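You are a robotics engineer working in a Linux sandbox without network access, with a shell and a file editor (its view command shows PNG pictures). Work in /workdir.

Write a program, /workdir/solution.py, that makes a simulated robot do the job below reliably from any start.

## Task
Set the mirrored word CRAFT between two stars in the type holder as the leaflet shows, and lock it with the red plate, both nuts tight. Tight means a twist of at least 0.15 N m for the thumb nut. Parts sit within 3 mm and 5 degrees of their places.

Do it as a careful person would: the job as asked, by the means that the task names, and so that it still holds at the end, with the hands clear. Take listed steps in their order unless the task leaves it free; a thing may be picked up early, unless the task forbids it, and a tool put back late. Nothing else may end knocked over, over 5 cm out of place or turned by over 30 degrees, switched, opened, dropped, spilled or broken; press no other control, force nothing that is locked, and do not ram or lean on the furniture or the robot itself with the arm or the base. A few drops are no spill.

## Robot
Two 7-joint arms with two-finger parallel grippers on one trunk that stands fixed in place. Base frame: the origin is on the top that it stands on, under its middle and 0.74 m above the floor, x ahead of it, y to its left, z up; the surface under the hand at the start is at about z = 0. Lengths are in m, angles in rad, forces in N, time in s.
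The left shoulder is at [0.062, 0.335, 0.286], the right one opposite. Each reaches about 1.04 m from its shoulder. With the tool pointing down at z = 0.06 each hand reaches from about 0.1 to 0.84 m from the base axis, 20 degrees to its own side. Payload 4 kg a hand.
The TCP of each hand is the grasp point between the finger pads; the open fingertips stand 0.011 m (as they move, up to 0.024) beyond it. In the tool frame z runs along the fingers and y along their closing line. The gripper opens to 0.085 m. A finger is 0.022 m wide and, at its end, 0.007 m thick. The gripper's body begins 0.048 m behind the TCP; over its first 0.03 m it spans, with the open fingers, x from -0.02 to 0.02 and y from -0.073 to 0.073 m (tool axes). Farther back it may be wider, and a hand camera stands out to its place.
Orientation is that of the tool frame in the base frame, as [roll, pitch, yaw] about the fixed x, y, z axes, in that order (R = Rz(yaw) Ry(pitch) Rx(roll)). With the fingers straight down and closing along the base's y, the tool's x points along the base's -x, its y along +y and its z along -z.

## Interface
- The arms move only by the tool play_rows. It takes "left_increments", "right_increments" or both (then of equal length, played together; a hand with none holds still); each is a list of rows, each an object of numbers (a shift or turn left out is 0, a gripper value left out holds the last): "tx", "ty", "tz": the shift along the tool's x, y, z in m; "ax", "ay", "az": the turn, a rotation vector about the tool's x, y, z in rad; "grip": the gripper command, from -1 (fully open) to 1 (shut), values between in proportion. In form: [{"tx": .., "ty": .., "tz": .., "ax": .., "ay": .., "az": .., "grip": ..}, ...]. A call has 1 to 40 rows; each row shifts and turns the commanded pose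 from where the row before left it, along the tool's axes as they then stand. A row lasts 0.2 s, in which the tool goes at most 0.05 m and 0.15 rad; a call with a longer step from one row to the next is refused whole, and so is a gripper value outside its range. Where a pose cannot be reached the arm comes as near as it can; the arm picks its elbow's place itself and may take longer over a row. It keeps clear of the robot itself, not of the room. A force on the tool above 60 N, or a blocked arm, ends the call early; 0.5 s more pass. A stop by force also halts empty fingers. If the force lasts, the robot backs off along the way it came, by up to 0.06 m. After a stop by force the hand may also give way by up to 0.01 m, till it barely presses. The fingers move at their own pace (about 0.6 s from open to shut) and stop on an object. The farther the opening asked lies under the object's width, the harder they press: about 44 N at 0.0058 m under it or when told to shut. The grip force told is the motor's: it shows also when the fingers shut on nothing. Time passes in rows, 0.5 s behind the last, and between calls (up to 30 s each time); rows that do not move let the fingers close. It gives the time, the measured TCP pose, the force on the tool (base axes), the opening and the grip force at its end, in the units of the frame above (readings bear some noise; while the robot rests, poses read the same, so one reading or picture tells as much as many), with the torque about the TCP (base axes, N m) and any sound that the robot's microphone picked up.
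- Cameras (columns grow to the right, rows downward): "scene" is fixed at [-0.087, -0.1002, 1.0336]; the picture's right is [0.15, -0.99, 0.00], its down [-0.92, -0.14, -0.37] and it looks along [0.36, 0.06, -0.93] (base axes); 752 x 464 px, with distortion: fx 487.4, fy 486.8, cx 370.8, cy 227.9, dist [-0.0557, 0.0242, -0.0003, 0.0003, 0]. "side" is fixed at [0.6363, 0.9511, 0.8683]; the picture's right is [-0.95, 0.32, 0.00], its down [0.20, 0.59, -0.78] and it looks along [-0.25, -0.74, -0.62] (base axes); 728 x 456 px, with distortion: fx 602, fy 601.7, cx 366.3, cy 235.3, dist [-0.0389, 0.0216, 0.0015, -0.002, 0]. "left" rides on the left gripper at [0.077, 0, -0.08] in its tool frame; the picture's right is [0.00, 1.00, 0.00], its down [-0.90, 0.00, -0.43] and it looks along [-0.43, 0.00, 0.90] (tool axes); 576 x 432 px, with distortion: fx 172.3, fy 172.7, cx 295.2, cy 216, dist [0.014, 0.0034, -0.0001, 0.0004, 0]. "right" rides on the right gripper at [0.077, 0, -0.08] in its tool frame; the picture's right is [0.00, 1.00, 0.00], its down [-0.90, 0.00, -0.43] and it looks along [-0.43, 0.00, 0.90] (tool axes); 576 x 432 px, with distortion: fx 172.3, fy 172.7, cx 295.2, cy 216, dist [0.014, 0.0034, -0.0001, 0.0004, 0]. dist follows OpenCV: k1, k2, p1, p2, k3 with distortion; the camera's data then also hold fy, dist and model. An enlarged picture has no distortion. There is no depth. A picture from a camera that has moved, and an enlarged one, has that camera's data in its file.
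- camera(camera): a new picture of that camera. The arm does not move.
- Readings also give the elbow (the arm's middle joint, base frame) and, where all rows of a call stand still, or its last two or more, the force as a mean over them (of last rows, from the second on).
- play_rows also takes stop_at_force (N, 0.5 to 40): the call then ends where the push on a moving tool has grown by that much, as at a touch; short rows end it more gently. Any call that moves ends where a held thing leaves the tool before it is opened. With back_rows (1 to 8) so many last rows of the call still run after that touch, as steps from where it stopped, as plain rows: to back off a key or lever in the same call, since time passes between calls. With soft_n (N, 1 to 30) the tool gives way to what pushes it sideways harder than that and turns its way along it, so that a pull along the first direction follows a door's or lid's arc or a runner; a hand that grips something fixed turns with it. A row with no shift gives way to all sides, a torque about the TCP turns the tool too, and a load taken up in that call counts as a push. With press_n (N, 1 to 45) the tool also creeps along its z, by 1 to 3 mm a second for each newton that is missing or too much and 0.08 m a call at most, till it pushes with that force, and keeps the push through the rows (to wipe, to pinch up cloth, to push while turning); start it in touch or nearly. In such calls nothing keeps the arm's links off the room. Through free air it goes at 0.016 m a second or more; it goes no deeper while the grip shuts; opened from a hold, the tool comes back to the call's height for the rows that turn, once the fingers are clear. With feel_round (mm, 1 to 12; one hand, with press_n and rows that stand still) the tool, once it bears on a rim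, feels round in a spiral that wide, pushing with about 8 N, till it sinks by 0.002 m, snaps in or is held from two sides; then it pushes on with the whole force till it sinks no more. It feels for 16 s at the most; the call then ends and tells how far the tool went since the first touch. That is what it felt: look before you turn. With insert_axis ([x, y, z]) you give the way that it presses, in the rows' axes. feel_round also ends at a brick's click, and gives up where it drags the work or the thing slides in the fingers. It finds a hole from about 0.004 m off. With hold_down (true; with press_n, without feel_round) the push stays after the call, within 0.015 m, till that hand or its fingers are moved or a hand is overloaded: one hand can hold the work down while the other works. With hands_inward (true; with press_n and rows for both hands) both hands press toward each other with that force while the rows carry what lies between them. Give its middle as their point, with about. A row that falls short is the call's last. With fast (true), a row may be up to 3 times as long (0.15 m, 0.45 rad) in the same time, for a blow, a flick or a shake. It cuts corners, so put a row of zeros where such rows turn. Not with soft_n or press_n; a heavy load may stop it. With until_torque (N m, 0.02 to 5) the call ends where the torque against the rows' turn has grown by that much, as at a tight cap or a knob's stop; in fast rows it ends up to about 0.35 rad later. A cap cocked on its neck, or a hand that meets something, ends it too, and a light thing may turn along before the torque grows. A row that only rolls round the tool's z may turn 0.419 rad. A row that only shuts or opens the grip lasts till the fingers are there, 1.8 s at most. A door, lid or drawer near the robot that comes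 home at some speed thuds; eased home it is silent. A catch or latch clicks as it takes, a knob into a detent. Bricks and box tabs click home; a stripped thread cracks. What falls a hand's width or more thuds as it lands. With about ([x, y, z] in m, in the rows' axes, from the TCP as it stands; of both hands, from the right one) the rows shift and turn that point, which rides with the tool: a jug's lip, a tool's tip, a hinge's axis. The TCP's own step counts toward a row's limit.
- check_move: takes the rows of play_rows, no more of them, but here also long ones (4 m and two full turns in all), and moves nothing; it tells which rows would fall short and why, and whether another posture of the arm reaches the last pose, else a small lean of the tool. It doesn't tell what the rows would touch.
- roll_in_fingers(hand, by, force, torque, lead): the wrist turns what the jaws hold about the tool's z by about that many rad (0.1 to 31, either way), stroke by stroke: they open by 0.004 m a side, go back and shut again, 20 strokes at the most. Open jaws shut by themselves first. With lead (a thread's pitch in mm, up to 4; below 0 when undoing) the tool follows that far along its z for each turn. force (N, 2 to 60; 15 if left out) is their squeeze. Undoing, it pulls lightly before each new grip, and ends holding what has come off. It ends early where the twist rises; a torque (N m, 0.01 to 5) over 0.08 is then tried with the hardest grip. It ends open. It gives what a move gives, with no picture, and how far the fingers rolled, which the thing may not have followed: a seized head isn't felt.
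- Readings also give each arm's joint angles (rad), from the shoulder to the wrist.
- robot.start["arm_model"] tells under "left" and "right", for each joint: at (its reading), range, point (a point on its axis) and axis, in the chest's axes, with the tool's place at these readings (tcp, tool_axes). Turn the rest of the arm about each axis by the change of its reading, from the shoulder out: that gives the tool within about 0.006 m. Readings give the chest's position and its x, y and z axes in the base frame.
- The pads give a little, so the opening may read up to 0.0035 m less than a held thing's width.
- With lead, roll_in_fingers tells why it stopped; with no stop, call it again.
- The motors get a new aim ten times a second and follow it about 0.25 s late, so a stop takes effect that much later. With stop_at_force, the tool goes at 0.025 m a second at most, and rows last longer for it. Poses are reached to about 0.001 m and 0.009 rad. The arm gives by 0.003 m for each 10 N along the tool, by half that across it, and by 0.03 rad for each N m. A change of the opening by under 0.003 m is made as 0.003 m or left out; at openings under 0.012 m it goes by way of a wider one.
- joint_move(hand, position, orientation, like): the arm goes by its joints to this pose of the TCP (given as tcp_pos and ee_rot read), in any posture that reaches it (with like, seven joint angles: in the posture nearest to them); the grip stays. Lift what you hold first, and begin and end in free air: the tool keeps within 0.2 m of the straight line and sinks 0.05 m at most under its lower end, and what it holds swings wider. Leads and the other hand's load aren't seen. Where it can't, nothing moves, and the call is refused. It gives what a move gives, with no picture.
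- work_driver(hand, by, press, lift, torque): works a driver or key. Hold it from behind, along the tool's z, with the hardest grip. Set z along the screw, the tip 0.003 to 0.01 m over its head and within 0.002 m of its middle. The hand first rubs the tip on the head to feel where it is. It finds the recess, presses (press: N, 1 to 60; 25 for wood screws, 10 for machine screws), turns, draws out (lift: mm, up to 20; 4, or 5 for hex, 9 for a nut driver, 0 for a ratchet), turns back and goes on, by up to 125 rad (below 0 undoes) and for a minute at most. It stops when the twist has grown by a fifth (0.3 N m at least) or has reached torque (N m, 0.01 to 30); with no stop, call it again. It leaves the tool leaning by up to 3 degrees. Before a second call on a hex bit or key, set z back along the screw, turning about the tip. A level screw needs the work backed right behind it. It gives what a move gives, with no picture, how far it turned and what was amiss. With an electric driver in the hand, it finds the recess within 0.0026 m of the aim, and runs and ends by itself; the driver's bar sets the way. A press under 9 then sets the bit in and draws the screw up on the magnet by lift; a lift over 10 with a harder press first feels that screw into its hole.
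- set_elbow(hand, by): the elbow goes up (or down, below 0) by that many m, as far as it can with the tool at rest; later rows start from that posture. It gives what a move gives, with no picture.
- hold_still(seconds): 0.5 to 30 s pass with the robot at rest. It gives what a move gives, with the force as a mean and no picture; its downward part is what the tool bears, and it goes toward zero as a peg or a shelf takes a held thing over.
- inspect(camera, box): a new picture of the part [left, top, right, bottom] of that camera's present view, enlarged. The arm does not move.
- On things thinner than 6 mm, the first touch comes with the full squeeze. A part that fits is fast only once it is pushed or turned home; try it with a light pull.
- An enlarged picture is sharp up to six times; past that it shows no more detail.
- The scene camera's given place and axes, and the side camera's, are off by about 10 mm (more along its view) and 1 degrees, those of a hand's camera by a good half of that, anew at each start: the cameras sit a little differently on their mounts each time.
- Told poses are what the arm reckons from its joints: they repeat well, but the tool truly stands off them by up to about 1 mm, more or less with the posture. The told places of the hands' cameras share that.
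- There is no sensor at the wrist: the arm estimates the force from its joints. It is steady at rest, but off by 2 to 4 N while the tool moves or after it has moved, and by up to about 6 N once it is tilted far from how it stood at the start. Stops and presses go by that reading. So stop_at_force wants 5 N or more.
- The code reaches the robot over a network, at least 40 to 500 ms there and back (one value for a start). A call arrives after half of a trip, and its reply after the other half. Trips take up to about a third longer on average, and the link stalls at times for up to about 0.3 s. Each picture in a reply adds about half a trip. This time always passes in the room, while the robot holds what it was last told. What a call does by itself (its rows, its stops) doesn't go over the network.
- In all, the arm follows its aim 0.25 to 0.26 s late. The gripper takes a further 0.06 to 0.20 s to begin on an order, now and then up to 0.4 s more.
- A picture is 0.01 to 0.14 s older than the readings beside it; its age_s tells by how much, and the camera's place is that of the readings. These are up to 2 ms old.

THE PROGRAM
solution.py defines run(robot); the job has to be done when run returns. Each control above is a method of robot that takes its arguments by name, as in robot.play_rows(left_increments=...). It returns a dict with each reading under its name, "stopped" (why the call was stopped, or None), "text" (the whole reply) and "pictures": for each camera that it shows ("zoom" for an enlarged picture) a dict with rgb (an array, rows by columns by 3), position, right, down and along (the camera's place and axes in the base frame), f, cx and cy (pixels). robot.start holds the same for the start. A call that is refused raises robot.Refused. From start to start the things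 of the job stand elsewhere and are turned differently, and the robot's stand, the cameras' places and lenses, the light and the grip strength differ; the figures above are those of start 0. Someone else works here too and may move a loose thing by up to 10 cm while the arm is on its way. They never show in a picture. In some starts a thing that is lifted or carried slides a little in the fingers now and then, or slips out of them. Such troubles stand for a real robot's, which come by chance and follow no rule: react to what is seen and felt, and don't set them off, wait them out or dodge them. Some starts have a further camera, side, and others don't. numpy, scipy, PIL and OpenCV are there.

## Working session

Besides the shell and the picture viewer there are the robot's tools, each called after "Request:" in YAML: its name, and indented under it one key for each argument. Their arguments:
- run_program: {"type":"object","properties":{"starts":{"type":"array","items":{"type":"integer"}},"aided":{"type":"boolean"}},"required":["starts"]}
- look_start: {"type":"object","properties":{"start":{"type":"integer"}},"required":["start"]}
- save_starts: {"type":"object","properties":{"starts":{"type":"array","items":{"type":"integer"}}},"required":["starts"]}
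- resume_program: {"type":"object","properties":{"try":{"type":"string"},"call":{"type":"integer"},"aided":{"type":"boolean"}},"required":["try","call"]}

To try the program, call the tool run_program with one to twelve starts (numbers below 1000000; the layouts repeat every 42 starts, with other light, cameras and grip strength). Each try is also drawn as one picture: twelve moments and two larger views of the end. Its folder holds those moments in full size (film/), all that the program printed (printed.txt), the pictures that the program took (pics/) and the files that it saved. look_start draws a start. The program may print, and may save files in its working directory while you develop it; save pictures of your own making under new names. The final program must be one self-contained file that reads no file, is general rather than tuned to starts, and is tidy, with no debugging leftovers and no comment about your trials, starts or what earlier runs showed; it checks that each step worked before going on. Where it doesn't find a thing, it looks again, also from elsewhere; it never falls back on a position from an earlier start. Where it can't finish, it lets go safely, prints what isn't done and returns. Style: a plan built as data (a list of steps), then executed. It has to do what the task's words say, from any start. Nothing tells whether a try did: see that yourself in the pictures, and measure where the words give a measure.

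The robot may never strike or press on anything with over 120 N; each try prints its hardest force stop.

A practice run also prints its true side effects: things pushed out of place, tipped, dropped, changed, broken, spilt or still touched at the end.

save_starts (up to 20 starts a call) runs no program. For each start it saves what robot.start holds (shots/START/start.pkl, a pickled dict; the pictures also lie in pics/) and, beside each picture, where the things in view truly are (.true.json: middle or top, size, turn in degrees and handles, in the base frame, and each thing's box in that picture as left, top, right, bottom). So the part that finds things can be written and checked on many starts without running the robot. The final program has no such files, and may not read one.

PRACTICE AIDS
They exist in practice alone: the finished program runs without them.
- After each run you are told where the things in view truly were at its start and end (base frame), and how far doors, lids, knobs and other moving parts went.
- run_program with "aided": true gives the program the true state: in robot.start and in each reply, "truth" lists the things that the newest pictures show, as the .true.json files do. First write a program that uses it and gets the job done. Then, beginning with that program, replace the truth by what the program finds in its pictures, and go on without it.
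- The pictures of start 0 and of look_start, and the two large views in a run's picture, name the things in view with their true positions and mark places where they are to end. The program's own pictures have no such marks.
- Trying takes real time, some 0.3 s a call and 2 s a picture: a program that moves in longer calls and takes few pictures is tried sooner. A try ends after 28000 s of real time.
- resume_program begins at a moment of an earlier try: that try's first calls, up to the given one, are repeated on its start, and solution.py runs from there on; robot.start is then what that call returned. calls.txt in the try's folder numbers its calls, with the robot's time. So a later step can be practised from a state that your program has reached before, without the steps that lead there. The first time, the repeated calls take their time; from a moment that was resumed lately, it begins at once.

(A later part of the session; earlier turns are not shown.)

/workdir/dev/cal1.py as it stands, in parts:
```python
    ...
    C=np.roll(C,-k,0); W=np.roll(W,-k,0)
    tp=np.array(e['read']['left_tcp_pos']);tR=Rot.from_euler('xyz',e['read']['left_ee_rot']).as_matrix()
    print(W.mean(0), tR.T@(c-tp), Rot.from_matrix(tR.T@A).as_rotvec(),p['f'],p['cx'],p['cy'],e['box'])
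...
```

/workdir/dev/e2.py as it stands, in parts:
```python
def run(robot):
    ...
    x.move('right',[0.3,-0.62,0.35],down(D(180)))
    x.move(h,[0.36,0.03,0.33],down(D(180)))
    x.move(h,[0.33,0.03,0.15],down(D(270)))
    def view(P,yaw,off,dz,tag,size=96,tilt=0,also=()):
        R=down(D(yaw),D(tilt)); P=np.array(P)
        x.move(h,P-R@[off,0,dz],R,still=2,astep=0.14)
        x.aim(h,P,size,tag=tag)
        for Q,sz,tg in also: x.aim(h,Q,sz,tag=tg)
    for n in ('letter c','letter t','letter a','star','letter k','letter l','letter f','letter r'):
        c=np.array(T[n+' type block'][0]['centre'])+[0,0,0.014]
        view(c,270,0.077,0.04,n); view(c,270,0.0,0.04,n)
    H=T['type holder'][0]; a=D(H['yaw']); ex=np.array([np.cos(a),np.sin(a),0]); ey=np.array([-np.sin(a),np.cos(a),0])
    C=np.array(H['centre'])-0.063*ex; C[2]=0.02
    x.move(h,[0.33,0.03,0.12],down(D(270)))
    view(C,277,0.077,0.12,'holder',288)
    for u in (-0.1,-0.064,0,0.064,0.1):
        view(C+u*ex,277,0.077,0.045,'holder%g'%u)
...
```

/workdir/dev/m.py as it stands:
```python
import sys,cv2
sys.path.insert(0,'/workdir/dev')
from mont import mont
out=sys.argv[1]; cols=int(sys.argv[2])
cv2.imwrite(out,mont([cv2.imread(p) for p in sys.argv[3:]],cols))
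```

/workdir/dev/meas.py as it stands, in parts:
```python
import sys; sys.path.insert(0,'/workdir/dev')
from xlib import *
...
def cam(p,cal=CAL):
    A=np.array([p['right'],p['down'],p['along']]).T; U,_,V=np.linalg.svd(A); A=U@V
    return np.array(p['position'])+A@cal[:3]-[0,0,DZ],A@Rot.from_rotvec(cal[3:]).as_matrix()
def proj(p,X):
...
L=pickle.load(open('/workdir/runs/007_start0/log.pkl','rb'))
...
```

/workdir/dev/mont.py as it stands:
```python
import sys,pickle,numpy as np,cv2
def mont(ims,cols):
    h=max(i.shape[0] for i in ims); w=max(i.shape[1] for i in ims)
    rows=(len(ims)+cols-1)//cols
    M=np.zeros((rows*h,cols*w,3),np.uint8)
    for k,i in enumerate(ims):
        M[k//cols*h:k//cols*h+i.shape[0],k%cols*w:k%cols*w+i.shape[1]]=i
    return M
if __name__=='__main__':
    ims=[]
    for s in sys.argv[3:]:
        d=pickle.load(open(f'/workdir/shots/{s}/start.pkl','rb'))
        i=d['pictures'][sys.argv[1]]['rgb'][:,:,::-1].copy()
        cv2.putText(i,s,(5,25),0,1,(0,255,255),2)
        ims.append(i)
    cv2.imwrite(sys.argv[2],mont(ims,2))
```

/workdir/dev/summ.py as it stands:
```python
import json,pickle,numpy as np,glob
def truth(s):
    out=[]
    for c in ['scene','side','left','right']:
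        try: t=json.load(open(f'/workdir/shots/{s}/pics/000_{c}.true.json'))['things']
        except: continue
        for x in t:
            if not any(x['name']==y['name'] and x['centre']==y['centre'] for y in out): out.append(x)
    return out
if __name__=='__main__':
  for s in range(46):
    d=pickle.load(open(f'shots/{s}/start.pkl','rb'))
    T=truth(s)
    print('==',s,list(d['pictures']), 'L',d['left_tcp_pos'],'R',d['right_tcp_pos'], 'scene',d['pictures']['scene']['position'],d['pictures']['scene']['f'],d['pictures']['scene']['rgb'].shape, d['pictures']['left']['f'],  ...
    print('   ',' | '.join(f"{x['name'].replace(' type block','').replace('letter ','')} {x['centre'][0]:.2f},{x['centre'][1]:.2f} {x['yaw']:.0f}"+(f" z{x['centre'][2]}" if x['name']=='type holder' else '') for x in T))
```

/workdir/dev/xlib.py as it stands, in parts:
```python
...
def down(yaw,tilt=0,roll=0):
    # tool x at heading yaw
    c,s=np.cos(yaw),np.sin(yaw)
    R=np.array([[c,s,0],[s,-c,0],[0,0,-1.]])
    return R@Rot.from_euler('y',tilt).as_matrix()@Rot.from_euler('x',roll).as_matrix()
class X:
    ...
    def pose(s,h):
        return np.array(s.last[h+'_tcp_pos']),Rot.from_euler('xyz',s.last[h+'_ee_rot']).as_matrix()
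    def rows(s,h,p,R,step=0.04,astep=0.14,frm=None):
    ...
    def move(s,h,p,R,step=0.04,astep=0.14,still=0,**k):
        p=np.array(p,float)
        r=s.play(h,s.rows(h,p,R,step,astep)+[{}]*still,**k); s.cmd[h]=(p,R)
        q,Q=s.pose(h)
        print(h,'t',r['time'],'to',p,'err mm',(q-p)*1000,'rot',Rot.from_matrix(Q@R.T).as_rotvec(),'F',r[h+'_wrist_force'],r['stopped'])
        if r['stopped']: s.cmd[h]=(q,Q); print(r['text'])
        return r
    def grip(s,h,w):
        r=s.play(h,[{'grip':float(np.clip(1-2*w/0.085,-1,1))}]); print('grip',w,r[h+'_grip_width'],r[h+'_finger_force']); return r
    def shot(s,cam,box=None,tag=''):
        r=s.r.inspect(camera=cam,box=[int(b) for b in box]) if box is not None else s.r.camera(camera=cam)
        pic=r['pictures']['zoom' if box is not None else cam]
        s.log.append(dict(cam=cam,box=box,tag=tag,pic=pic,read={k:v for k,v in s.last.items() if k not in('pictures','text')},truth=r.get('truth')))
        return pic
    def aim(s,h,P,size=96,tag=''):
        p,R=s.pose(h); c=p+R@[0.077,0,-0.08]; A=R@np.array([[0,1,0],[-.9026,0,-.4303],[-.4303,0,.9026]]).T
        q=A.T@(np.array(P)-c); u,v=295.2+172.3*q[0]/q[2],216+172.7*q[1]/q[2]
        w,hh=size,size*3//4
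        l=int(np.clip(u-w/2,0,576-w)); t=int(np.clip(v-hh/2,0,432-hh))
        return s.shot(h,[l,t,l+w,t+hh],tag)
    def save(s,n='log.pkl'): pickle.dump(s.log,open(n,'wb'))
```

```bash
cd /workdir
python3 - <<'E'
import sys; sys.path.insert(0,'/workdir/dev')
from meas import *
from summ import truth
def swivel(r,h):
    S=np.array([0.06,0.33 if h=='left' else -0.33,0.286]); R=Rot.from_euler('xyz',r[h+'_ee_rot']).as_matrix(); W=np.array(r[h+'_tcp_pos'])-0.3095*R[:,2]
    a=(W-S)/np.linalg.norm(W-S); up=np.array([0,0,1])-a*a[2]; up/=np.linalg.norm(up); e=np.array(r[h+'_elbow'])-S
    return np.degrees(np.arctan2(e@np.cross(a,up),e@up))
for e in L[::3]: r=e['read']; print(r['left_tcp_pos'],r['left_ee_rot'][2],r['left_joint angles'],'%.0f'%swivel(r,'left'))
M=[]
for s in range(46):
    d=pickle.load(open(f'shots/{s}/start.pkl','rb'))
    for h in('left','right'):
        p=d['pictures'][h]; R=Rot.from_euler('xyz',d[h+'_ee_rot']).as_matrix(); A=np.array([p['right'],p['down'],p['along']]).T
        M.append(np.r_[R.T@(p['position']-np.array(d[h+'_tcp_pos'])),(R.T@A)[:,2],swivel(d,h),p['f'],p['cx'],p['cy']])
M=np.array(M); np.set_printoptions(precision=5); print(M[::2].mean(0),M[1::2].mean(0),M.std(0))
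for s in range(42):
    o=[]
    for t in truth(s):
        if any(k in t['name'] for k in('star','nut','letter')) and 'letter k' not in t['name'] and 'letter l' not in t['name']:
            c=np.array(t['centre'][:2]); dl,dr=np.linalg.norm(c-[.06,.33]),np.linalg.norm(c-[.06,-.33])
            if not(0.27<dl<0.71 or 0.27<dr<0.71) or np.linalg.norm(c)<0.13: o.append('%s(%.2f,%.2f) L%.2f R%.2f'%(t['name'][:8].replace('letter ',''),*c,dl,dr))
    if o: print(s,'; '.join(o))
E
```

```text
[0.1703, 0.0787, 0.0681] -1.574 [1.056, 0.412, -0.12, 2.379, 0.131, 0.36, 0.286] -4
[0.2785, 0.0485, 0.0678] -1.574 [0.806, 0.518, -0.133, 2.124, 0.131, 0.51, 0.538] -5
[0.3387, 0.1882, 0.0676] -1.574 [0.323, 0.466, -0.183, 2.258, 0.194, 0.435, 0.909] -6
[0.2702, 0.1601, 0.0677] -1.574 [0.567, 0.408, -0.136, 2.389, 0.152, 0.354, 0.74] -4
[0.3267, 0.3659, 0.0678] -1.574 [-0.325, 0.417, -0.237, 2.389, 0.272, 0.361, 1.426] -7
[0.364, 0.3598, 0.0681] -1.574 [-0.274, 0.459, -0.225, 2.279, 0.244, 0.428, 1.422] -7
[0.3991, -0.0666, 0.0651] -1.452 [0.754, 0.78, -0.18, 1.546, 0.169, 0.833, 0.456] -9
[0.2912, -0.0015, 0.065] -1.452 [0.827, 0.595, -0.185, 1.97, 0.185, 0.592, 0.318] -7
[0.2367, -0.0859, 0.0653] -1.452 [1.058, 0.663, -0.162, 1.806, 0.157, 0.686, 0.145] -7
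[0.2013, -0.0901, 0.0646] -3.023 [0.862, 0.733, -0.581, 1.826, 0.562, 0.756, 1.276] -23
[0.3992, -0.0656, 0.0653] -3.021 [0.511, 0.866, -0.611, 1.536, 0.578, 0.929, 1.71] -28
[0.2371, -0.0856, 0.0653] 0.12 [1.319, 0.654, 0.227, 1.824, -0.216, 0.686, -1.089] 7
[0.11, -0.1097, 0.0521] -1.047 [1.442, 0.667, -0.021, 1.85, 0.026, 0.63, -0.431] -2
[0.3691, -0.216, 0.0627] -1.576 [0.976, 0.993, -0.178, 1.07, 0.168, 1.091, 0.422] -11
[0.34, -0.2341, 0.0624] -1.574 [1.03, 0.998, -0.18, 1.059, 0.169, 1.098, 0.368] -10
[0.2485, 0.1003, 0.2501] 0.002 [0.71, 0.051, -0.173, 2.005, 0.005, 1.086, -0.888] -2
[  0.07694  -0.00004  -0.0812   -0.43035   0.00036   0.90267 -16.62954 172.3     295.2     216.     ] [  0.07703  -0.00011  -0.08057  -0.43025   0.0002    0.90272  16.23934 172.3     295.2     216.     ] [ 0.00048  0.00022  0.00047  0.00099  0.00099  0.00047 26.11911  0.       0.       0.     ]
1 a(0.23,0.48) L0.23 R0.83; star typ(0.22,0.43) L0.19 R0.78
3 r(0.07,0.07) L0.26 R0.40
4 r(0.12,0.02) L0.32 R0.35
5 f(0.80,-0.14) L0.88 R0.76; a(0.75,0.06) L0.74 R0.79
7 thumb nu(0.13,-0.02) L0.36 R0.32
8 t(0.81,-0.14) L0.88 R0.77; f(0.80,0.11) L0.77 R0.86; c(0.77,0.22) L0.71 R0.89
14 t(0.28,0.42) L0.24 R0.78
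16 thumb nu(0.93,-0.01) L0.93 R0.92
17 c(0.82,-0.04) L0.85 R0.82
18 f(0.32,0.36) L0.27 R0.74; thumb nu(0.09,-0.08) L0.42 R0.25
19 t(0.76,-0.16) L0.86 R0.72; star typ(0.87,0.15) L0.83 R0.94
20 thumb nu(0.08,0.03) L0.30 R0.36
23 c(0.81,0.09) L0.79 R0.86
26 t(0.75,0.10) L0.73 R0.81
28 star typ(0.83,0.03) L0.83 R0.85
30 r(0.23,0.43) L0.20 R0.78; c(0.09,0.09) L0.25 R0.42; star typ(0.17,0.41) L0.14 R0.75
31 r(0.08,0.06) L0.27 R0.39
32 t(0.22,0.42) L0.19 R0.76
33 c(0.10,0.05) L0.28 R0.39
34 c(0.18,0.51) L0.22 R0.84; star typ(0.23,0.45) L0.21 R0.80
38 c(0.76,0.00) L0.78 R0.78
39 thumb nu(0.27,-0.43) L0.79 R0.23
```

```bash
cd /workdir; cat > dev/e3.py <<'E'
def run(robot):
    x=X(robot); h='left'; D=np.radians
    def rel(tag):
        x.last=robot.hold_still(seconds=0.5); p=x.shot(h,[240,200,336,272]); t,R=x.pose(h); A=np.array([p['right'],p['down'],p['along']]).T
        print(tag,'cam in tool',R.T@(p['position']-t),(R.T@A)[:,2],x.last[h+'_grip_width'])
    rel('start')
    x.move('right',[0.3,-0.62,0.35],down(D(180)))
    x.move(h,[0.36,0.03,0.33],down(D(180))); rel('a')
    x.move(h,[0.30,0.2,0.15],down(D(270))); rel('b')
    for w in (0.06,0.04,0.03,0.022,0.012,0.0):
        x.grip(h,w); rel('g%g'%w); x.shot(h,[200,210,392,354],'g%g'%w)
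    x.grip(h,0.04)
    # check_move
    def chk(p,R):
        p0,R0=x.cmd[h]; r=robot.check_move(left_increments=[dict(zip(('tx','ty','tz','ax','ay','az'),map(float,np.r_[R0.T@(np.array(p)-p0),Rot.from_matrix(R0.T@R).as_rotvec()])))]); print('CHECK',p,{k:v for k,v in r.items() if k not in('truth','pictures')})
    chk([0.4,0.1,0.1],down(D(250))); chk([0.85,0.1,0.05],down(D(250))); chk([0.2,0.42,0.035],down(D(270))); chk([0.07,0.07,0.035],down(D(270))); chk([0.07,0.07,0.035],down(D(400)));chk([0.3,-0.5,0.35],down(D(270))); chk([0.3,0.2,0.15],down(D(100)))
    try:
        r=robot.joint_move(hand=h,position=[0.3,0.0,0.15],orientation=[3.14159,0,1.0],like=[0.8,0.5,0,2,0,0.6,1.0]); print(r['text']); x.last=r; x.cmd[h]=x.pose(h); rel('c')
        r=robot.joint_move(hand=h,position=[0.3,0.0,0.15],orientation=[3.14159,0,1.0],like=[0.3,0.7,-0.9,2,0.8,0.8,1.8]); print(r['text']); x.last=r; x.cmd[h]=x.pose(h)
        x.move(h,[0.3,0.01,0.15],x.cmd[h][1]); print(x.last[h+'_joint angles'])
        x.move(h,[0.3,0.01,0.1],x.cmd[h][1],still=10); print(x.last[h+'_joint angles'])
        r=robot.joint_move(hand=h,position=[0.9,0.0,0.15],orientation=[3.14159,0,1.0]); print(r['text'])
    except robot.Refused as e: print('REF',e)
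    # push the holder sideways
    x.grip(h,0.0)
    ex=np.array([np.cos(D(-172.8)),np.sin(D(-172.8)),0]); ey=np.array([-ex[1],ex[0],0]); C=np.array([0.2985,-0.0785,0])
    x.move(h,C-0.06*ey+[0,0,0.1],down(D(277)))
    r=x.move(h,C-0.06*ey+[0,0,0.02],down(D(277)),step=0.004,stop_at_force=6)
    x.move(h,C-0.06*ey+[0,0,0.032],down(D(277)))
    x.move(h,C-0.043*ey+[0,0,0.032],down(D(277)))
    for k in range(7):
        x.move(h,C-(0.041-0.0015*k)*ey+[0,0,0.032],down(D(277)),still=2); print([t for t in x.truth if t['name']=='type holder'])
    x.move(h,C-0.05*ey+[0,0,0.1],down(D(277))); x.shot('scene')
    x.save()
E
cat dev/xlib.py dev/e3.py > solution.py
```

```text
(no output)
```

Request:
run_program:
  starts: [0]
  aided: true

```text
start 0: the program ran to its end; ended at 87 s after 62 calls; force stops 0; side effects: none; picture: runs/008_start0/film.png
truly, at the start (base frame, m): type holder middle [0.239, -0.086, 0.019], turned -173.0 degrees; star type block middle [0.339, 0.111, 0.014], turned 58.0 degrees; letter t type block middle [0.279, 0.048, 0.014], turned -157.0 degrees; letter f type block middle [0.327, 0.289, 0.014], turned 39.0 degrees; letter a type block middle [0.336, 0.032, 0.014], turned 11.0 degrees; letter r type block middle [0.364, 0.36, 0.014], turned 128.0 degrees; letter c type block middle [0.17, 0.001, 0.014], turned -129.0 degrees; star type block middle [0.206, 0.171, 0.014], turned -134.0 degrees; keeper plate middle [0.342, -0.312, 0.015], turned -107.0 degrees; thumb nut middle [0.15, -0.177, 0.006], turned -32.0 degrees; thumb nut middle [0.195, -0.255, 0.006], turned -55.0 degrees; leaflet middle [0.592, 0.034, 0.133], turned -88.0 degrees; plate rest middle [0.342, -0.312, 0.006], turned -107.0 degrees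; letter l type block middle [0.34, 0.22, 0.014], turned -87.0 degrees; eraser middle [0.67, -0.55, 0.006], turned -104.0 degrees; letter k type block middle [0.27, 0.16, 0.014], turned -93.0 degrees
truly, at the end (base frame, m): type holder middle [0.239, -0.086, 0.019], turned -173.0 degrees; star type block middle [0.339, 0.111, 0.014], turned 58.0 degrees; letter t type block middle [0.279, 0.048, 0.014], turned -157.0 degrees; letter f type block middle [0.327, 0.289, 0.014], turned 39.0 degrees; letter a type block middle [0.302, -0.017, 0.014], turned 13.0 degrees; letter r type block middle [0.364, 0.36, 0.014], turned 128.0 degrees; letter c type block middle [0.17, 0.001, 0.014], turned -129.0 degrees; star type block middle [0.206, 0.171, 0.014], turned -134.0 degrees; keeper plate middle [0.342, -0.312, 0.015], turned -107.0 degrees; thumb nut middle [0.15, -0.177, 0.006], turned -32.0 degrees; thumb nut middle [0.195, -0.255, 0.006], turned -55.0 degrees; letter k type block middle [0.27, 0.16, 0.014], turned -93.0 degrees; letter l type block middle [0.34, 0.22, 0.014], turned -87.0 degrees; leaflet middle [0.592, 0.034, 0.133], turned -88.0 degrees; plate rest middle [0.342, -0.312, 0.006], turned -107.0 degrees
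, 0.0], [0.0, 1.0, 0.0], [0.0, 0.0, 1.0]]
stopped in row 14 (left hand): the force on the tool changed by as much as was asked; the commanded pose now lies on the row's line, as far along as the tool got
left t 74.3 to [ 0.291 -0.019  0.032] err mm [-0.48    6.3731 19.8   ] rot [ 0.0026 -0.0051  0.6916] F [0.2, -1.6, 0.5] None
left t 75.2 to [ 0.2931 -0.0358  0.032 ] err mm [ 9.5893 11.0391 19.9   ] rot [ 0.0026 -0.0051  0.6916] F [-1.5, -1.4, 1.2] None
left t 76.5 to [ 0.2934 -0.0378  0.032 ] err mm [10.7387 12.0233 19.9   ] rot [ 0.0039 -0.0033  0.6896] F [-2.9, 0.4, 0.8] None
[{'name': 'type holder', 'centre': [0.239, -0.086, 0.019], 'size': [0.358, 0.056, 0.038], 'yaw': -173.0, 'tilt': 0, 'foot_top_z': [0.0, 0.038]}]
left t 78.6 to [ 0.2935 -0.0393  0.032 ] err mm [11.5507 12.6115 19.8   ] rot [ 0.0021 -0.0042  0.6906] F [-1.3, -0.1, -1.3] None
[{'name': 'type holder', 'centre': [0.239, -0.086, 0.019], 'size': [0.358, 0.056, 0.038], 'yaw': -173.0, 'tilt': 0, 'foot_top_z': [0.0, 0.038]}]
left t 79.9 to [ 0.2937 -0.0408  0.032 ] err mm [12.2627 13.2996 19.7   ] rot [ 0.0039 -0.0033  0.6896] F [-2.4, 0.2, 1.7] None
[{'name': 'type holder', 'centre': [0.239, -0.086, 0.019], 'size': [0.358, 0.056, 0.038], 'yaw': -173.0, 'tilt': 0, 'foot_top_z': [0.0, 0.038]}]
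left t 81.2 to [ 0.2939 -0.0423  0.032 ] err mm [13.1747 13.8878 19.5   ] rot [ 0.0039 -0.0033  0.6896] F [-3.1, 0.9, 2.3] None
[{'name': 'type holder', 'centre': [0.239, -0.086, 0.019], 'size': [0.358, 0.056, 0.038], 'yaw': -173.0, 'tilt': 0, 'foot_top_z': [0.0, 0.038]}]
left t 82.5 to [ 0.2941 -0.0438  0.032 ] err mm [14.5867 13.676  19.6   ] rot [ 0.0021 -0.0042  0.6906] F [-1.8, 0.6, 2.0] None
[{'name': 'type holder', 'centre': [0.239, -0.086, 0.019], 'size': [0.358, 0.056, 0.038], 'yaw': -173.0, 'tilt': 0, 'foot_top_z': [0.0, 0.038]}]
left t 83.8 to [ 0.2943 -0.0453  0.032 ] err mm [15.2987 13.9642 19.7   ] rot [ 0.0021 -0.0042  0.6896] F [-1.8, 0.4, 2.3] None
[{'name': 'type holder', 'centre': [0.239, -0.086, 0.019], 'size': [0.358, 0.056, 0.038], 'yaw': -173.0, 'tilt': 0, 'foot_top_z': [0.0, 0.038]}]
left t 85.2 to [ 0.2945 -0.0468  0.032 ] err mm [15.7107 14.7523 19.6   ] rot [ 0.0039 -0.0033  0.6906] F [-1.8, 0.5, 2.7] None
[{'name': 'type holder', 'centre': [0.239, -0.086, 0.019], 'size': [0.358, 0.056, 0.038], 'yaw': -173.0, 'tilt': 0, 'foot_top_z': [0.0, 0.038]}]
left t 86.3 to [ 0.2922 -0.0289  0.1   ] err mm [ 6.2667  9.3943 20.1   ] rot [-0.0011 -0.0069  0.6916] F [-1.5, -0.9, 0.7] None
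```

```bash
cd /workdir; grep -v -e '^right_' -e '^chest' -e 'wrist_' -e 'finger_f' -e grip_w runs/008_start0/printed.txt | head -58 | cut -c1-700;  python3 - <<'E'
import sys; sys.path.insert(0,'/workdir/dev')
from meas import *
LL=pickle.load(open('runs/008_start0/log.pkl','rb'))
cv2.imwrite('v/a.png',mont([e['pic']['rgb'][:,:,::-1] for e in LL if e['tag'] in('g0.06','g0.04','g0.022','g0')],2))
E
```

```text
start cam in tool [ 0.077   0.0001 -0.0814] [-0.4304 -0.      0.9026] 0.0853
right t 4.1 to [ 0.3  -0.62  0.35] err mm [0.  0.7 0.3] rot [0.0004 0.     0.0016] F [0.1, -0.5, -0.5] None
left t 5.8 to [0.36 0.03 0.33] err mm [-0.8  0.4  0.1] rot [ 0.0006 -0.005   0.0004] F [-1.2, -3.4, -1.4] None
a cam in tool [ 0.0773 -0.0001 -0.0816] [-0.4305  0.0012  0.9026] 0.0853
left t 10.6 to [0.3  0.2  0.15] err mm [0.4 0.9 0.6] rot [ 0.002   0.0016 -0.0002] F [0.4, -1.1, 0.3] None
b cam in tool [ 0.0769  0.0002 -0.0814] [-0.4298  0.0007  0.9029] 0.0853
grip 0.06 0.0603 0.1
g0.06 cam in tool [ 0.077   0.0002 -0.0813] [-0.4298  0.0006  0.9029] 0.0603
grip 0.04 0.0405 0.1
g0.04 cam in tool [ 0.0769  0.0002 -0.0813] [-0.4298  0.0006  0.9029] 0.0405
grip 0.03 0.0304 0.0
g0.03 cam in tool [ 0.077   0.0002 -0.0813] [-0.4298  0.0006  0.9029] 0.0304
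grip 0.022 0.0224 0.0
g0.022 cam in tool [ 0.0769  0.0002 -0.0813] [-0.4298  0.0006  0.9029] 0.0224
grip 0.012 0.0125 0.1
g0.012 cam in tool [ 0.077   0.0002 -0.0813] [-0.4298  0.0006  0.9029] 0.0125
grip 0.0 0.0 31.9
g0 cam in tool [ 0.077   0.0002 -0.0813] [-0.4298  0.0006  0.9029] 0.0
grip 0.04 0.04 0.0
CHECK [0.4, 0.1, 0.1] {'stopped': None, 'text': 'every row is in reach', 'every row is in reach': ''}
CHECK [0.85, 0.1, 0.05] {'stopped': None, 'text': 'left hand would fall short: row 1 (row 1: joint 4 at its end (1 is at the shoulder); short by 0.094 m and 0.07 rad; no clear posture reaches the last pose from here; it does with the tool turned by [-0.175, -0.489, 0.0] rad about the base axes)', 'left hand would fall short': 'row 1 (row 1: joint 4 at its end (1 is at the shoulder); short by 0.094 m and 0.07 rad; no clear posture reaches the last pose from here; it does with the tool turned by [-0.175, -0.489, 0.0] rad about the base axes)'}
CHECK [0.2, 0.42, 0.035] {'stopped': None, 'text': 'left hand would fall short: row 1 (row 1: joint 4 at its end (1 is at the shoulder); short by 0.154 m and 0.0 rad; no clear posture reaches the last pose from here; it does with the tool turned by [-0.192, 0.192, 0.0] rad about the base axes)', 'left hand would fall short': 'row 1 (row 1: joint 4 at its end (1 is at the shoulder); short by 0.154 m and 0.0 rad; no clear posture reaches the last pose from here; it does with the tool turned by [-0.192, 0.192, 0.0] rad about the base axes)'}
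CHECK [0.07, 0.07, 0.035] {'stopped': None, 'text': 'every row is in reach', 'every row is in reach': ''}
CHECK [0.07, 0.07, 0.035] {'stopped': None, 'text': 'every row is in reach', 'every row is in reach': ''}
CHECK [0.3, -0.5, 0.35] {'stopped': None, 'text': 'left hand would fall short: row 1 (row 1: joint 4 at its end (1 is at the shoulder); short by 0.217 m and 0.0 rad; no clear posture reaches the last pose from here)', 'left hand would fall short': 'row 1 (row 1: joint 4 at its end (1 is at the shoulder); short by 0.217 m and 0.0 rad; no clear posture reaches the last pose from here)'}
CHECK [0.3, 0.2, 0.15] {'stopped': None, 'text': 'every row is in reach', 'every row is in reach': ''}
time: 39.7
left_tcp_pos: [0.2996, -0.0005, 0.1495]
left_ee_rot: [3.141, 0.0, 0.999]
left_joint angles: [1.792, 1.129, 1.754, 1.906, -1.096, 1.585, -0.841]
left_elbow: [-0.0118, -0.046, 0.4601]
c cam in tool [ 0.0767 -0.0003 -0.0817] [-0.4312  0.0008  0.9022] 0.04
time: 60.8
left_tcp_pos: [0.3001, 0.0, 0.1499]
left_ee_rot: [3.138, 0.002, 1.0]
left_joint angles: [-1.501, -0.693, -1.97, 1.854, 2.417, -1.098, 1.951]
left_elbow: [0.027, 0.0579, 0.606]
left t 61.7 to [0.3  0.01 0.15] err mm [ 0.1  0.6 -0.2] rot [-0.0011 -0.0017  0.002 ] F [-0.8, -1.0, -1.2] None
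[-1.503, -0.679, -1.962, 1.881, 2.423, -1.082, 1.972]
left t 64.8 to [0.3  0.01 0.1 ] err mm [-0.4  0.3  0.1] rot [ 0.0033  0.0014 -0.    ] F [0.3, -0.3, -1.5] None
[-1.557, -0.759, -2.042, 1.939, 2.314, -0.984, 2.056]
REF it found no way there; nothing moved
grip 0.0 0.0 35.4
left t 69.9 to [ 0.291 -0.019  0.1  ] err mm [1.12   7.0731 0.3   ] rot [ 0.0007 -0.006   0.6896] F [0.1, -1.4, -1.0] None
left t 73.4 to [ 0.291 -0.019  0.02 ] err mm [ 0.62    6.7731 31.6   ] rot [ 0.0026 -0.0051  0.6916] F [-0.4, -1.8, 0.5] stopped in row 14 (left hand): the force on the tool changed by as much as was asked; the commanded pose now lies on the row's line, as far along as the tool got
time: 73.4
left_tcp_pos: [0.2916, -0.0122, 0.0516]
left_ee_rot: [-3.136, 0.0, -0.757]
left_joint angles: [-2.145, -0.625, -3.035, 1.955, 3.035, -0.569, 3.079]
left_elbow: [0.179, 0.1129, 0.627]
left joints allow a turn about the tool's z of: [0.0, -6.283]
stopped in row 14 (left hand): the force on the tool changed by as much as was asked; the commanded pose now lies on the row's line, as far along as the tool got
left t 74.3 to [ 0.291 -0.019  0.032] err mm [-0.48    6.3731 19.8   ] rot [ 0.0026 -0.0051  0.6916] F [0.2, -1.6, 0.5] None
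left t 75.2 to [ 0.2931 -0.0358  0.032 ] err mm [ 9.5893 11.0391 19.9   ] rot [ 0.0026 -0.0051  0.6916] F [-1.5, -1.4, 1.2] None
left t 76.5 to [ 0.2934 -0.0378  0.032 ] err mm [10.7387 12.0233 19.9   ] rot [ 0.0039 -0.0033  0.6896] F [-2.9, 0.4, 0.8] None
[{'name': 'type holder', 'centre': [0.239, -0.086, 0.019], 'size': [0.358, 0.056, 0.038], 'yaw': -173.0, 'tilt': 0, 'foot_top_z': [0.0, 0.038]}]
left t 78.6 to [ 0.2935 -0.0393  0.032 ] err mm [11.5507 12.6115 19.8   ] rot [ 0.0021 -0.0042  0.6906] F [-1.3, -0.1, -1.3] None
[{'name': 'type holder', 'centre': [0.239, -0.086, 0.019], 'size': [0.358, 0.056, 0.038], 'yaw': -173.0, 'tilt': 0, 'foot_top_z': [0.0, 0.038]}]
```

View /workdir/v/a.png

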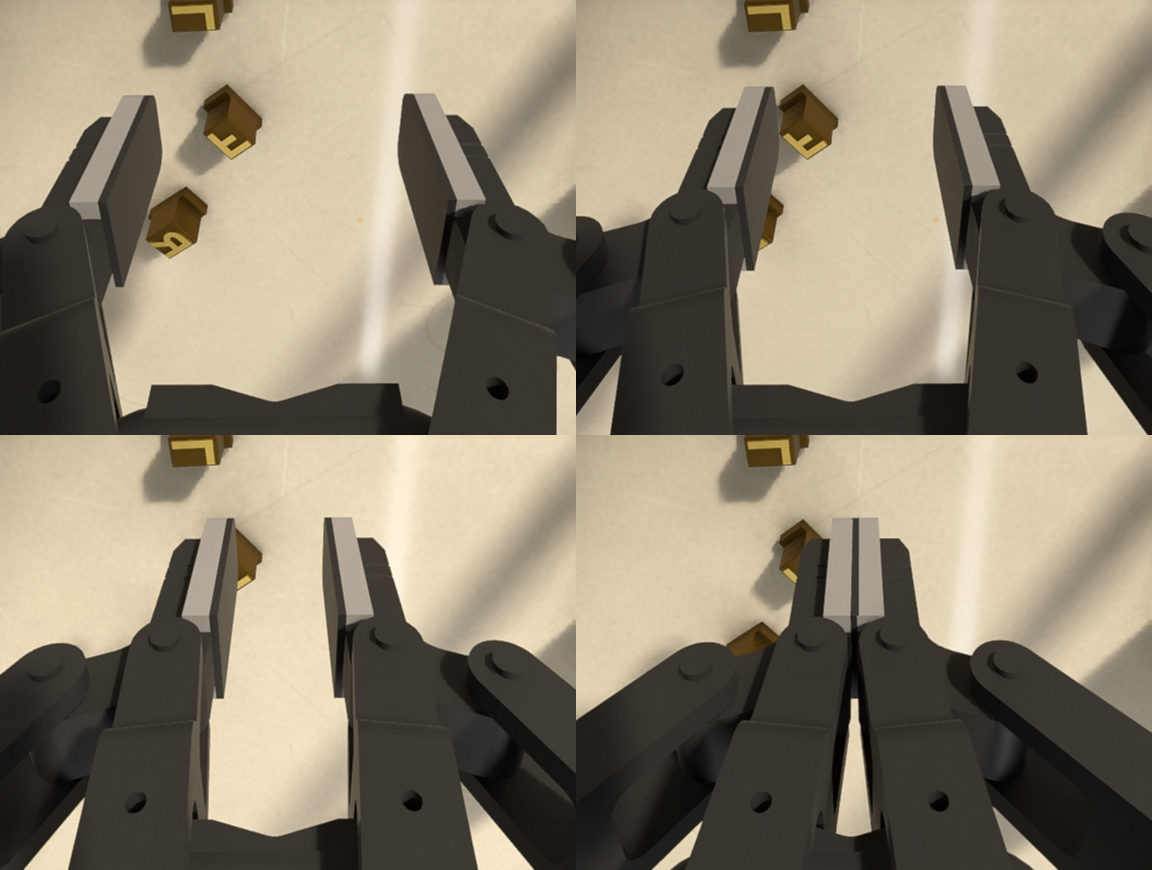

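```bash
cd /workdir; cat > dev/e4.py <<'E'
def run(robot):
    x=X(robot); h='left'; D=np.radians
    x.move('right',[0.42,-0.33,0.33],down(D(180)))
    x.move(h,[0.36,0.15,0.33],down(D(180)))
    x.move(h,[0.33,0.1,0.2],down(D(270)))
    x.move(h,[0.40,0.05,0.25],down(D(360),D(-45)),still=2); x.shot(h,tag='pole'); x.aim(h,[0,0,0.2],240,'pole')
    x.move(h,[0.25,0.2,0.25],down(D(390),D(-45)),still=2); x.shot(h,tag='pole'); x.aim(h,[0,0,0.2],240,'pole')
    x.move(h,[0.33,0.1,0.2],down(D(270)))
    x.move(h,[0.33,0.05,0.25],down(D(180),D(0)),still=2); x.shot(h,tag='leaf')
    x.move(h,[0.36,0.05,0.25],down(D(180),D(20)),still=2); x.shot(h,tag='leaf')
    x.shot('side',tag='side'); x.shot('scene',tag='scene'); x.shot('side',[200,0,440,150],tag='side')
    x.move(h,[0.33,0.1,0.2],down(D(270)))
    x.move(h,[0.279,0.1,0.07],down(D(270)),still=2)
    for d in ([0,0,0],[0,0,0],[0.0003,0,0],[0.0003,0,0],[-0.0003,0,0],[-0.0003,0,0],[0,0.0005,0],[0,-0.0005,0],[0,0,-0.005],[0,0,0.005],[0.003,0,0],[-0.003,0,0],[0,0,0.03],[0,0,-0.03]):
        x.move(h,x.cmd[h][0]+d,x.cmd[h][1],still=0); p=x.shot(h,[246,130,342,202],'track'); c=x.cmd[h]
        print('   cam err',(p['position']-c[0]-c[1]@[0.077,0,-0.0814])*1e3,p['along'])
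    x.grip(h,0.0)
    ex=np.array([np.cos(D(-172.8)),np.sin(D(-172.8)),0]); ey=np.array([-ex[1],ex[0],0]); C=np.array([0.2985,-0.0785,0])+0.05*ex
    x.move(h,C-0.05*ey+[0,0,0.1],down(D(277)))
    r=x.move(h,C-0.05*ey+[0,0,0.018],down(D(277)),step=0.004,stop_at_force=6)
    x.move(h,C-0.05*ey+[0,0,0.032],down(D(277)))
    for k in range(7):
        x.move(h,C-(0.041-0.001*k)*ey+[0,0,0.032],down(D(277)),still=2); print([(t['centre'],t['yaw']) for t in x.truth if t['name']=='type holder'])
    x.move(h,C-0.05*ey+[0,0,0.1],down(D(277))); x.shot('scene')
    x.save()
E
cat dev/xlib.py dev/e4.py > solution.py
```

```text
(no output)
```

Request:
run_program:
  starts: [0]
  aided: true

```text
start 0: the program ran to its end; ended at 67 s after 60 calls; force stops 0; side effects: none; picture: runs/009_start0/film.png
truly, at the start (base frame, m): type holder middle [0.239, -0.086, 0.019], turned -173.0 degrees; star type block middle [0.339, 0.111, 0.014], turned 58.0 degrees; letter t type block middle [0.279, 0.048, 0.014], turned -157.0 degrees; letter f type block middle [0.327, 0.289, 0.014], turned 39.0 degrees; letter a type block middle [0.336, 0.032, 0.014], turned 11.0 degrees; letter r type block middle [0.364, 0.36, 0.014], turned 128.0 degrees; letter c type block middle [0.17, 0.001, 0.014], turned -129.0 degrees; star type block middle [0.206, 0.171, 0.014], turned -134.0 degrees; keeper plate middle [0.342, -0.312, 0.015], turned -107.0 degrees; thumb nut middle [0.15, -0.177, 0.006], turned -32.0 degrees; thumb nut middle [0.195, -0.255, 0.006], turned -55.0 degrees; leaflet middle [0.592, 0.034, 0.133], turned -88.0 degrees; plate rest middle [0.342, -0.312, 0.006], turned -107.0 degrees; letter l type block middle [0.34, 0.22, 0.014], turned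 -87.0 degrees; eraser middle [0.67, -0.55, 0.006], turned -104.0 degrees; letter k type block middle [0.27, 0.16, 0.014], turned -93.0 degrees
truly, at the end (base frame, m): type holder middle [0.239, -0.087, 0.019], turned -173.0 degrees; star type block middle [0.339, 0.111, 0.014], turned 58.0 degrees; letter t type block middle [0.279, 0.048, 0.014], turned -157.0 degrees; letter f type block middle [0.327, 0.289, 0.014], turned 39.0 degrees; letter a type block middle [0.336, 0.032, 0.014], turned 11.0 degrees; letter r type block middle [0.364, 0.36, 0.014], turned 128.0 degrees; letter c type block middle [0.17, 0.001, 0.014], turned -129.0 degrees; star type block middle [0.206, 0.171, 0.014], turned -134.0 degrees; keeper plate middle [0.342, -0.312, 0.015], turned -107.0 degrees; thumb nut middle [0.15, -0.177, 0.006], turned -32.0 degrees; thumb nut middle [0.195, -0.255, 0.006], turned -55.0 degrees; letter k type block middle [0.27, 0.16, 0.014], turned -93.0 degrees; letter l type block middle [0.34, 0.22, 0.014], turned -87.0 degrees; plate rest middle [0.342, -0.312, 0.006], turned -107.0 degrees; leaflet middle [0.592, 0.034, 0.133], turned -88.0 degrees
row 21 (left hand): the force on the tool changed by as much as was asked; the commanded pose now lies on the row's line, as far along as the tool got
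time: 55.3
left_tcp_pos: [0.2427, -0.0342, 0.0234]
left_ee_rot: [-3.14, 0.002, -1.448]
left_wrist_force: [-0.2, -1.5, 1.5]
left_wrist_torque: [0.21, -0.05, 0.12]
left_grip_width: 0.0
left_finger_force: 35.5
left_joint angles: [0.988, 0.691, -0.166, 1.984, 0.232, 0.485, 0.127]
left_elbow: [0.2119, 0.1099, 0.611]
right_tcp_pos: [0.4194, -0.3301, 0.3299]
right_ee_rot: [3.141, 0.0, -3.14]
right_wrist_force: [0.8, -1.1, -1.1]
right_wrist_torque: [0.27, 0.08, 0.06]
right_grip_width: 0.0853
right_finger_force: 0.2
right_joint angles: [0.88, 0.171, 1.054, 1.677, -0.15, 1.381, -2.944]
right_elbow: [0.116, -0.276, 0.7]
left joints allow a turn about the tool's z of: [3.84, -4.363]
chest position: [-0.0001, 0.0002, 0.2859]
chest axes: [[1.0, 0.0, 0.0], [0.0, 1.0, 0.0], [0.0, 0.0, 1.0]]
stopped in row 21 (left hand): the force on the tool changed by as much as was asked; the commanded pose now lies on the row's line, as far along as the tool got
left t 56.2 to [ 0.2426 -0.0352  0.032 ] err mm [-0.3276 -0.2391  0.5   ] rot [ 0.0002 -0.0016  0.0006] F [0.3, -2.3, 0.6] None
left t 57.5 to [ 0.2438 -0.0441  0.032 ] err mm [ 0.0444 -0.21   -0.6   ] rot [ 0.0022 -0.0013  0.0006] F [-0.5, -1.8, -0.6] None
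[([0.239, -0.086, 0.019], -173.0)]
left t 58.8 to [ 0.2439 -0.0451  0.032 ] err mm [ 0.0191 -0.0179 -0.3   ] rot [ 0.0022 -0.0013  0.0006] F [0.5, -1.5, -0.4] None
[([0.239, -0.086, 0.019], -173.0)]
left t 60.1 to [ 0.244  -0.0461  0.032 ] err mm [ 0.0937  0.0742 -0.3   ] rot [ 0.0022 -0.0013  0.0006] F [0.6, -0.6, -0.4] None
[([0.239, -0.086, 0.019], -173.0)]
left t 61.4 to [ 0.2441 -0.0471  0.032 ] err mm [-0.0316  0.9663 -0.3   ] rot [ 0.0032 -0.0012  0.0006] F [0.1, 1.4, 0.2] None
[([0.239, -0.086, 0.019], -173.0)]
left t 62.7 to [ 0.2443 -0.0481  0.032 ] err mm [-0.1569  1.9584 -0.2   ] rot [ 0.0052 -0.001  -0.0004] F [0.1, 2.9, 0.8] None
[([0.239, -0.086, 0.019], -173.0)]
left t 64.0 to [ 0.2444 -0.0491  0.032 ] err mm [-0.2823  2.8505 -0.2   ] rot [ 0.0071 -0.0007 -0.0004] F [-0.2, 4.5, 1.5] None
[([0.239, -0.086, 0.019], -173.0)]
left t 65.3 to [ 0.2445 -0.05    0.032 ] err mm [-0.3076  3.8426 -0.2   ] rot [ 0.0091 -0.0005 -0.0004] F [-0.6, 5.8, 2.0] None
[([0.239, -0.086, 0.019], -173.0)]
left t 66.4 to [ 0.2426 -0.0352  0.1   ] err mm [-0.2276 -0.3391  0.6   ] rot [-0.0052  0.001  -0.0014] F [-0.7, -1.0, -0.8] None
```

```bash
cd /workdir; R=$(ls -d runs/*|tail -1); grep -v -e '^right_' -e '^chest' -e 'wrist_' -e 'finger_f' -e grip_w $R/printed.txt | sed -n 10,45p | cut -c1-130;  python3 - <<E
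import sys; sys.path.insert(0,'/workdir/dev')
from meas import *
LL=pickle.load(open('$R/log.pkl','rb'))
cv2.imwrite('v/a.png',mont([LL[i]['pic']['rgb'][:,:,::-1] for i in (0,1,3,5,6,8)],2))
E
```

```text
left t 29.6 to [0.279 0.1   0.07 ] err mm [0.  1.  1.1] rot [-0.     -0.0006 -0.0012] F [-1.1, 0.1, 0.0] None
left t 30.5 to [0.279 0.1   0.07 ] err mm [0.1 1.  1.1] rot [-0.     -0.0006 -0.0012] F [-1.2, 0.2, -0.1] None
   cam err [-0.2  1.1  1.1] [-0.0004  0.4296 -0.903 ]
left t 31.7 to [0.279 0.1   0.07 ] err mm [0.1 1.  1.1] rot [-0.     -0.0006 -0.0012] F [-1.0, 0.1, -0.1] None
   cam err [-0.2  1.1  1.2] [-0.0004  0.4296 -0.903 ]
left t 32.9 to [0.2793 0.1    0.07  ] err mm [-0.2  1.   1.1] rot [-0.     -0.0006 -0.0012] F [-1.2, 0.2, -0.2] None
   cam err [-0.5  1.2  1.1] [-0.0004  0.4296 -0.903 ]
left t 34.2 to [0.2796 0.1    0.07  ] err mm [0.6 0.2 1.1] rot [-0.     -0.0006 -0.0012] F [-1.3, 0.1, -0.8] None
   cam err [0.2 0.6 1.2] [-0.0008  0.4299 -0.9029]
left t 35.4 to [0.2793 0.1    0.07  ] err mm [0.6 0.5 1.2] rot [-0.     -0.0006 -0.0012] F [-1.3, 0.2, -1.1] None
   cam err [0.5 0.6 1.3] [-0.0003  0.4297 -0.903 ]
left t 36.7 to [0.279 0.1   0.07 ] err mm [0.8 0.5 1.2] rot [-0.     -0.0006 -0.0012] F [-1.4, 0.1, -1.2] None
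   cam err [0.8 0.6 1.3] [-0.0004  0.4298 -0.9029]
left t 37.9 to [0.279  0.1005 0.07  ] err mm [0.3 0.4 1. ] rot [-0.     -0.0006 -0.0012] F [-1.6, -0.4, -0.7] None
   cam err [0.  0.7 1.2] [-0.0002  0.4294 -0.9031]
left t 39.1 to [0.279 0.1   0.07 ] err mm [0.2 1.  0.8] rot [-0.     -0.0006 -0.0012] F [-1.8, -0.4, -0.7] None
   cam err [0.  1.3 1.1] [-0.0004  0.4295 -0.903 ]
left t 40.3 to [0.279 0.1   0.065] err mm [0.5 0.6 1.4] rot [ 0.      0.0016 -0.0012] F [-1.0, -1.5, 0.4] None
   cam err [0.2 0.6 1.5] [-0.0003  0.4293 -0.9031]
left t 41.6 to [0.279 0.1   0.07 ] err mm [0.3 0.9 0.8] rot [-0.     -0.0006 -0.0012] F [-1.3, -2.6, -3.4] None
   cam err [0.1 1.1 0.8] [-0.0004  0.4294 -0.9032]
left t 42.8 to [0.282 0.1   0.07 ] err mm [0.5 0.3 0.6] rot [ 0.      0.0016 -0.0012] F [-1.1, -2.1, -2.2] None
   cam err [0.3 0.5 0.7] [-0.0006  0.4293 -0.9031]
left t 44.1 to [0.279 0.1   0.07 ] err mm [0.2 0.8 0.9] rot [-0.     -0.0006 -0.0012] F [-0.4, -1.0, -1.1] None
   cam err [0.2 1.1 0.9] [-0.0001  0.4293 -0.9032]
left t 45.3 to [0.279 0.1   0.1  ] err mm [-0.1  0.1  1.2] rot [-0.     -0.0016 -0.0012] F [-1.4, 0.4, 2.2] None
   cam err [-0.5  0.2  1.8] [ 0.0005  0.4288 -0.9034]
left t 46.5 to [0.279 0.1   0.07 ] err mm [-0.4  1.2  0.9] rot [ 0.002   0.0016 -0.0012] F [-2.7, -1.0, -0.5] None
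   cam err [-0.4  0.9  1.5] [-0.0007  0.4298 -0.9029]
grip 0.0 0.0 35.6
left t 50.2 to [ 0.2426 -0.0352  0.1   ] err mm [-0.0276  0.0609  1.2   ] rot [ 0.0024 -0.0033  0.0006] F [0.1, -1.4, -0.6] None
left t 55.3 to [ 0.2426 -0.0352  0.018 ] err mm [0.0724 0.9609 5.4   ] rot [ 0.0022 -0.0013  0.0006] F [-0.2, -1.5, 1.5] stopped i
time: 55.3
left_tcp_pos: [0.2427, -0.0342, 0.0234]
left_ee_rot: [-3.14, 0.002, -1.448]
left_joint angles: [0.988, 0.691, -0.166, 1.984, 0.232, 0.485, 0.127]
```

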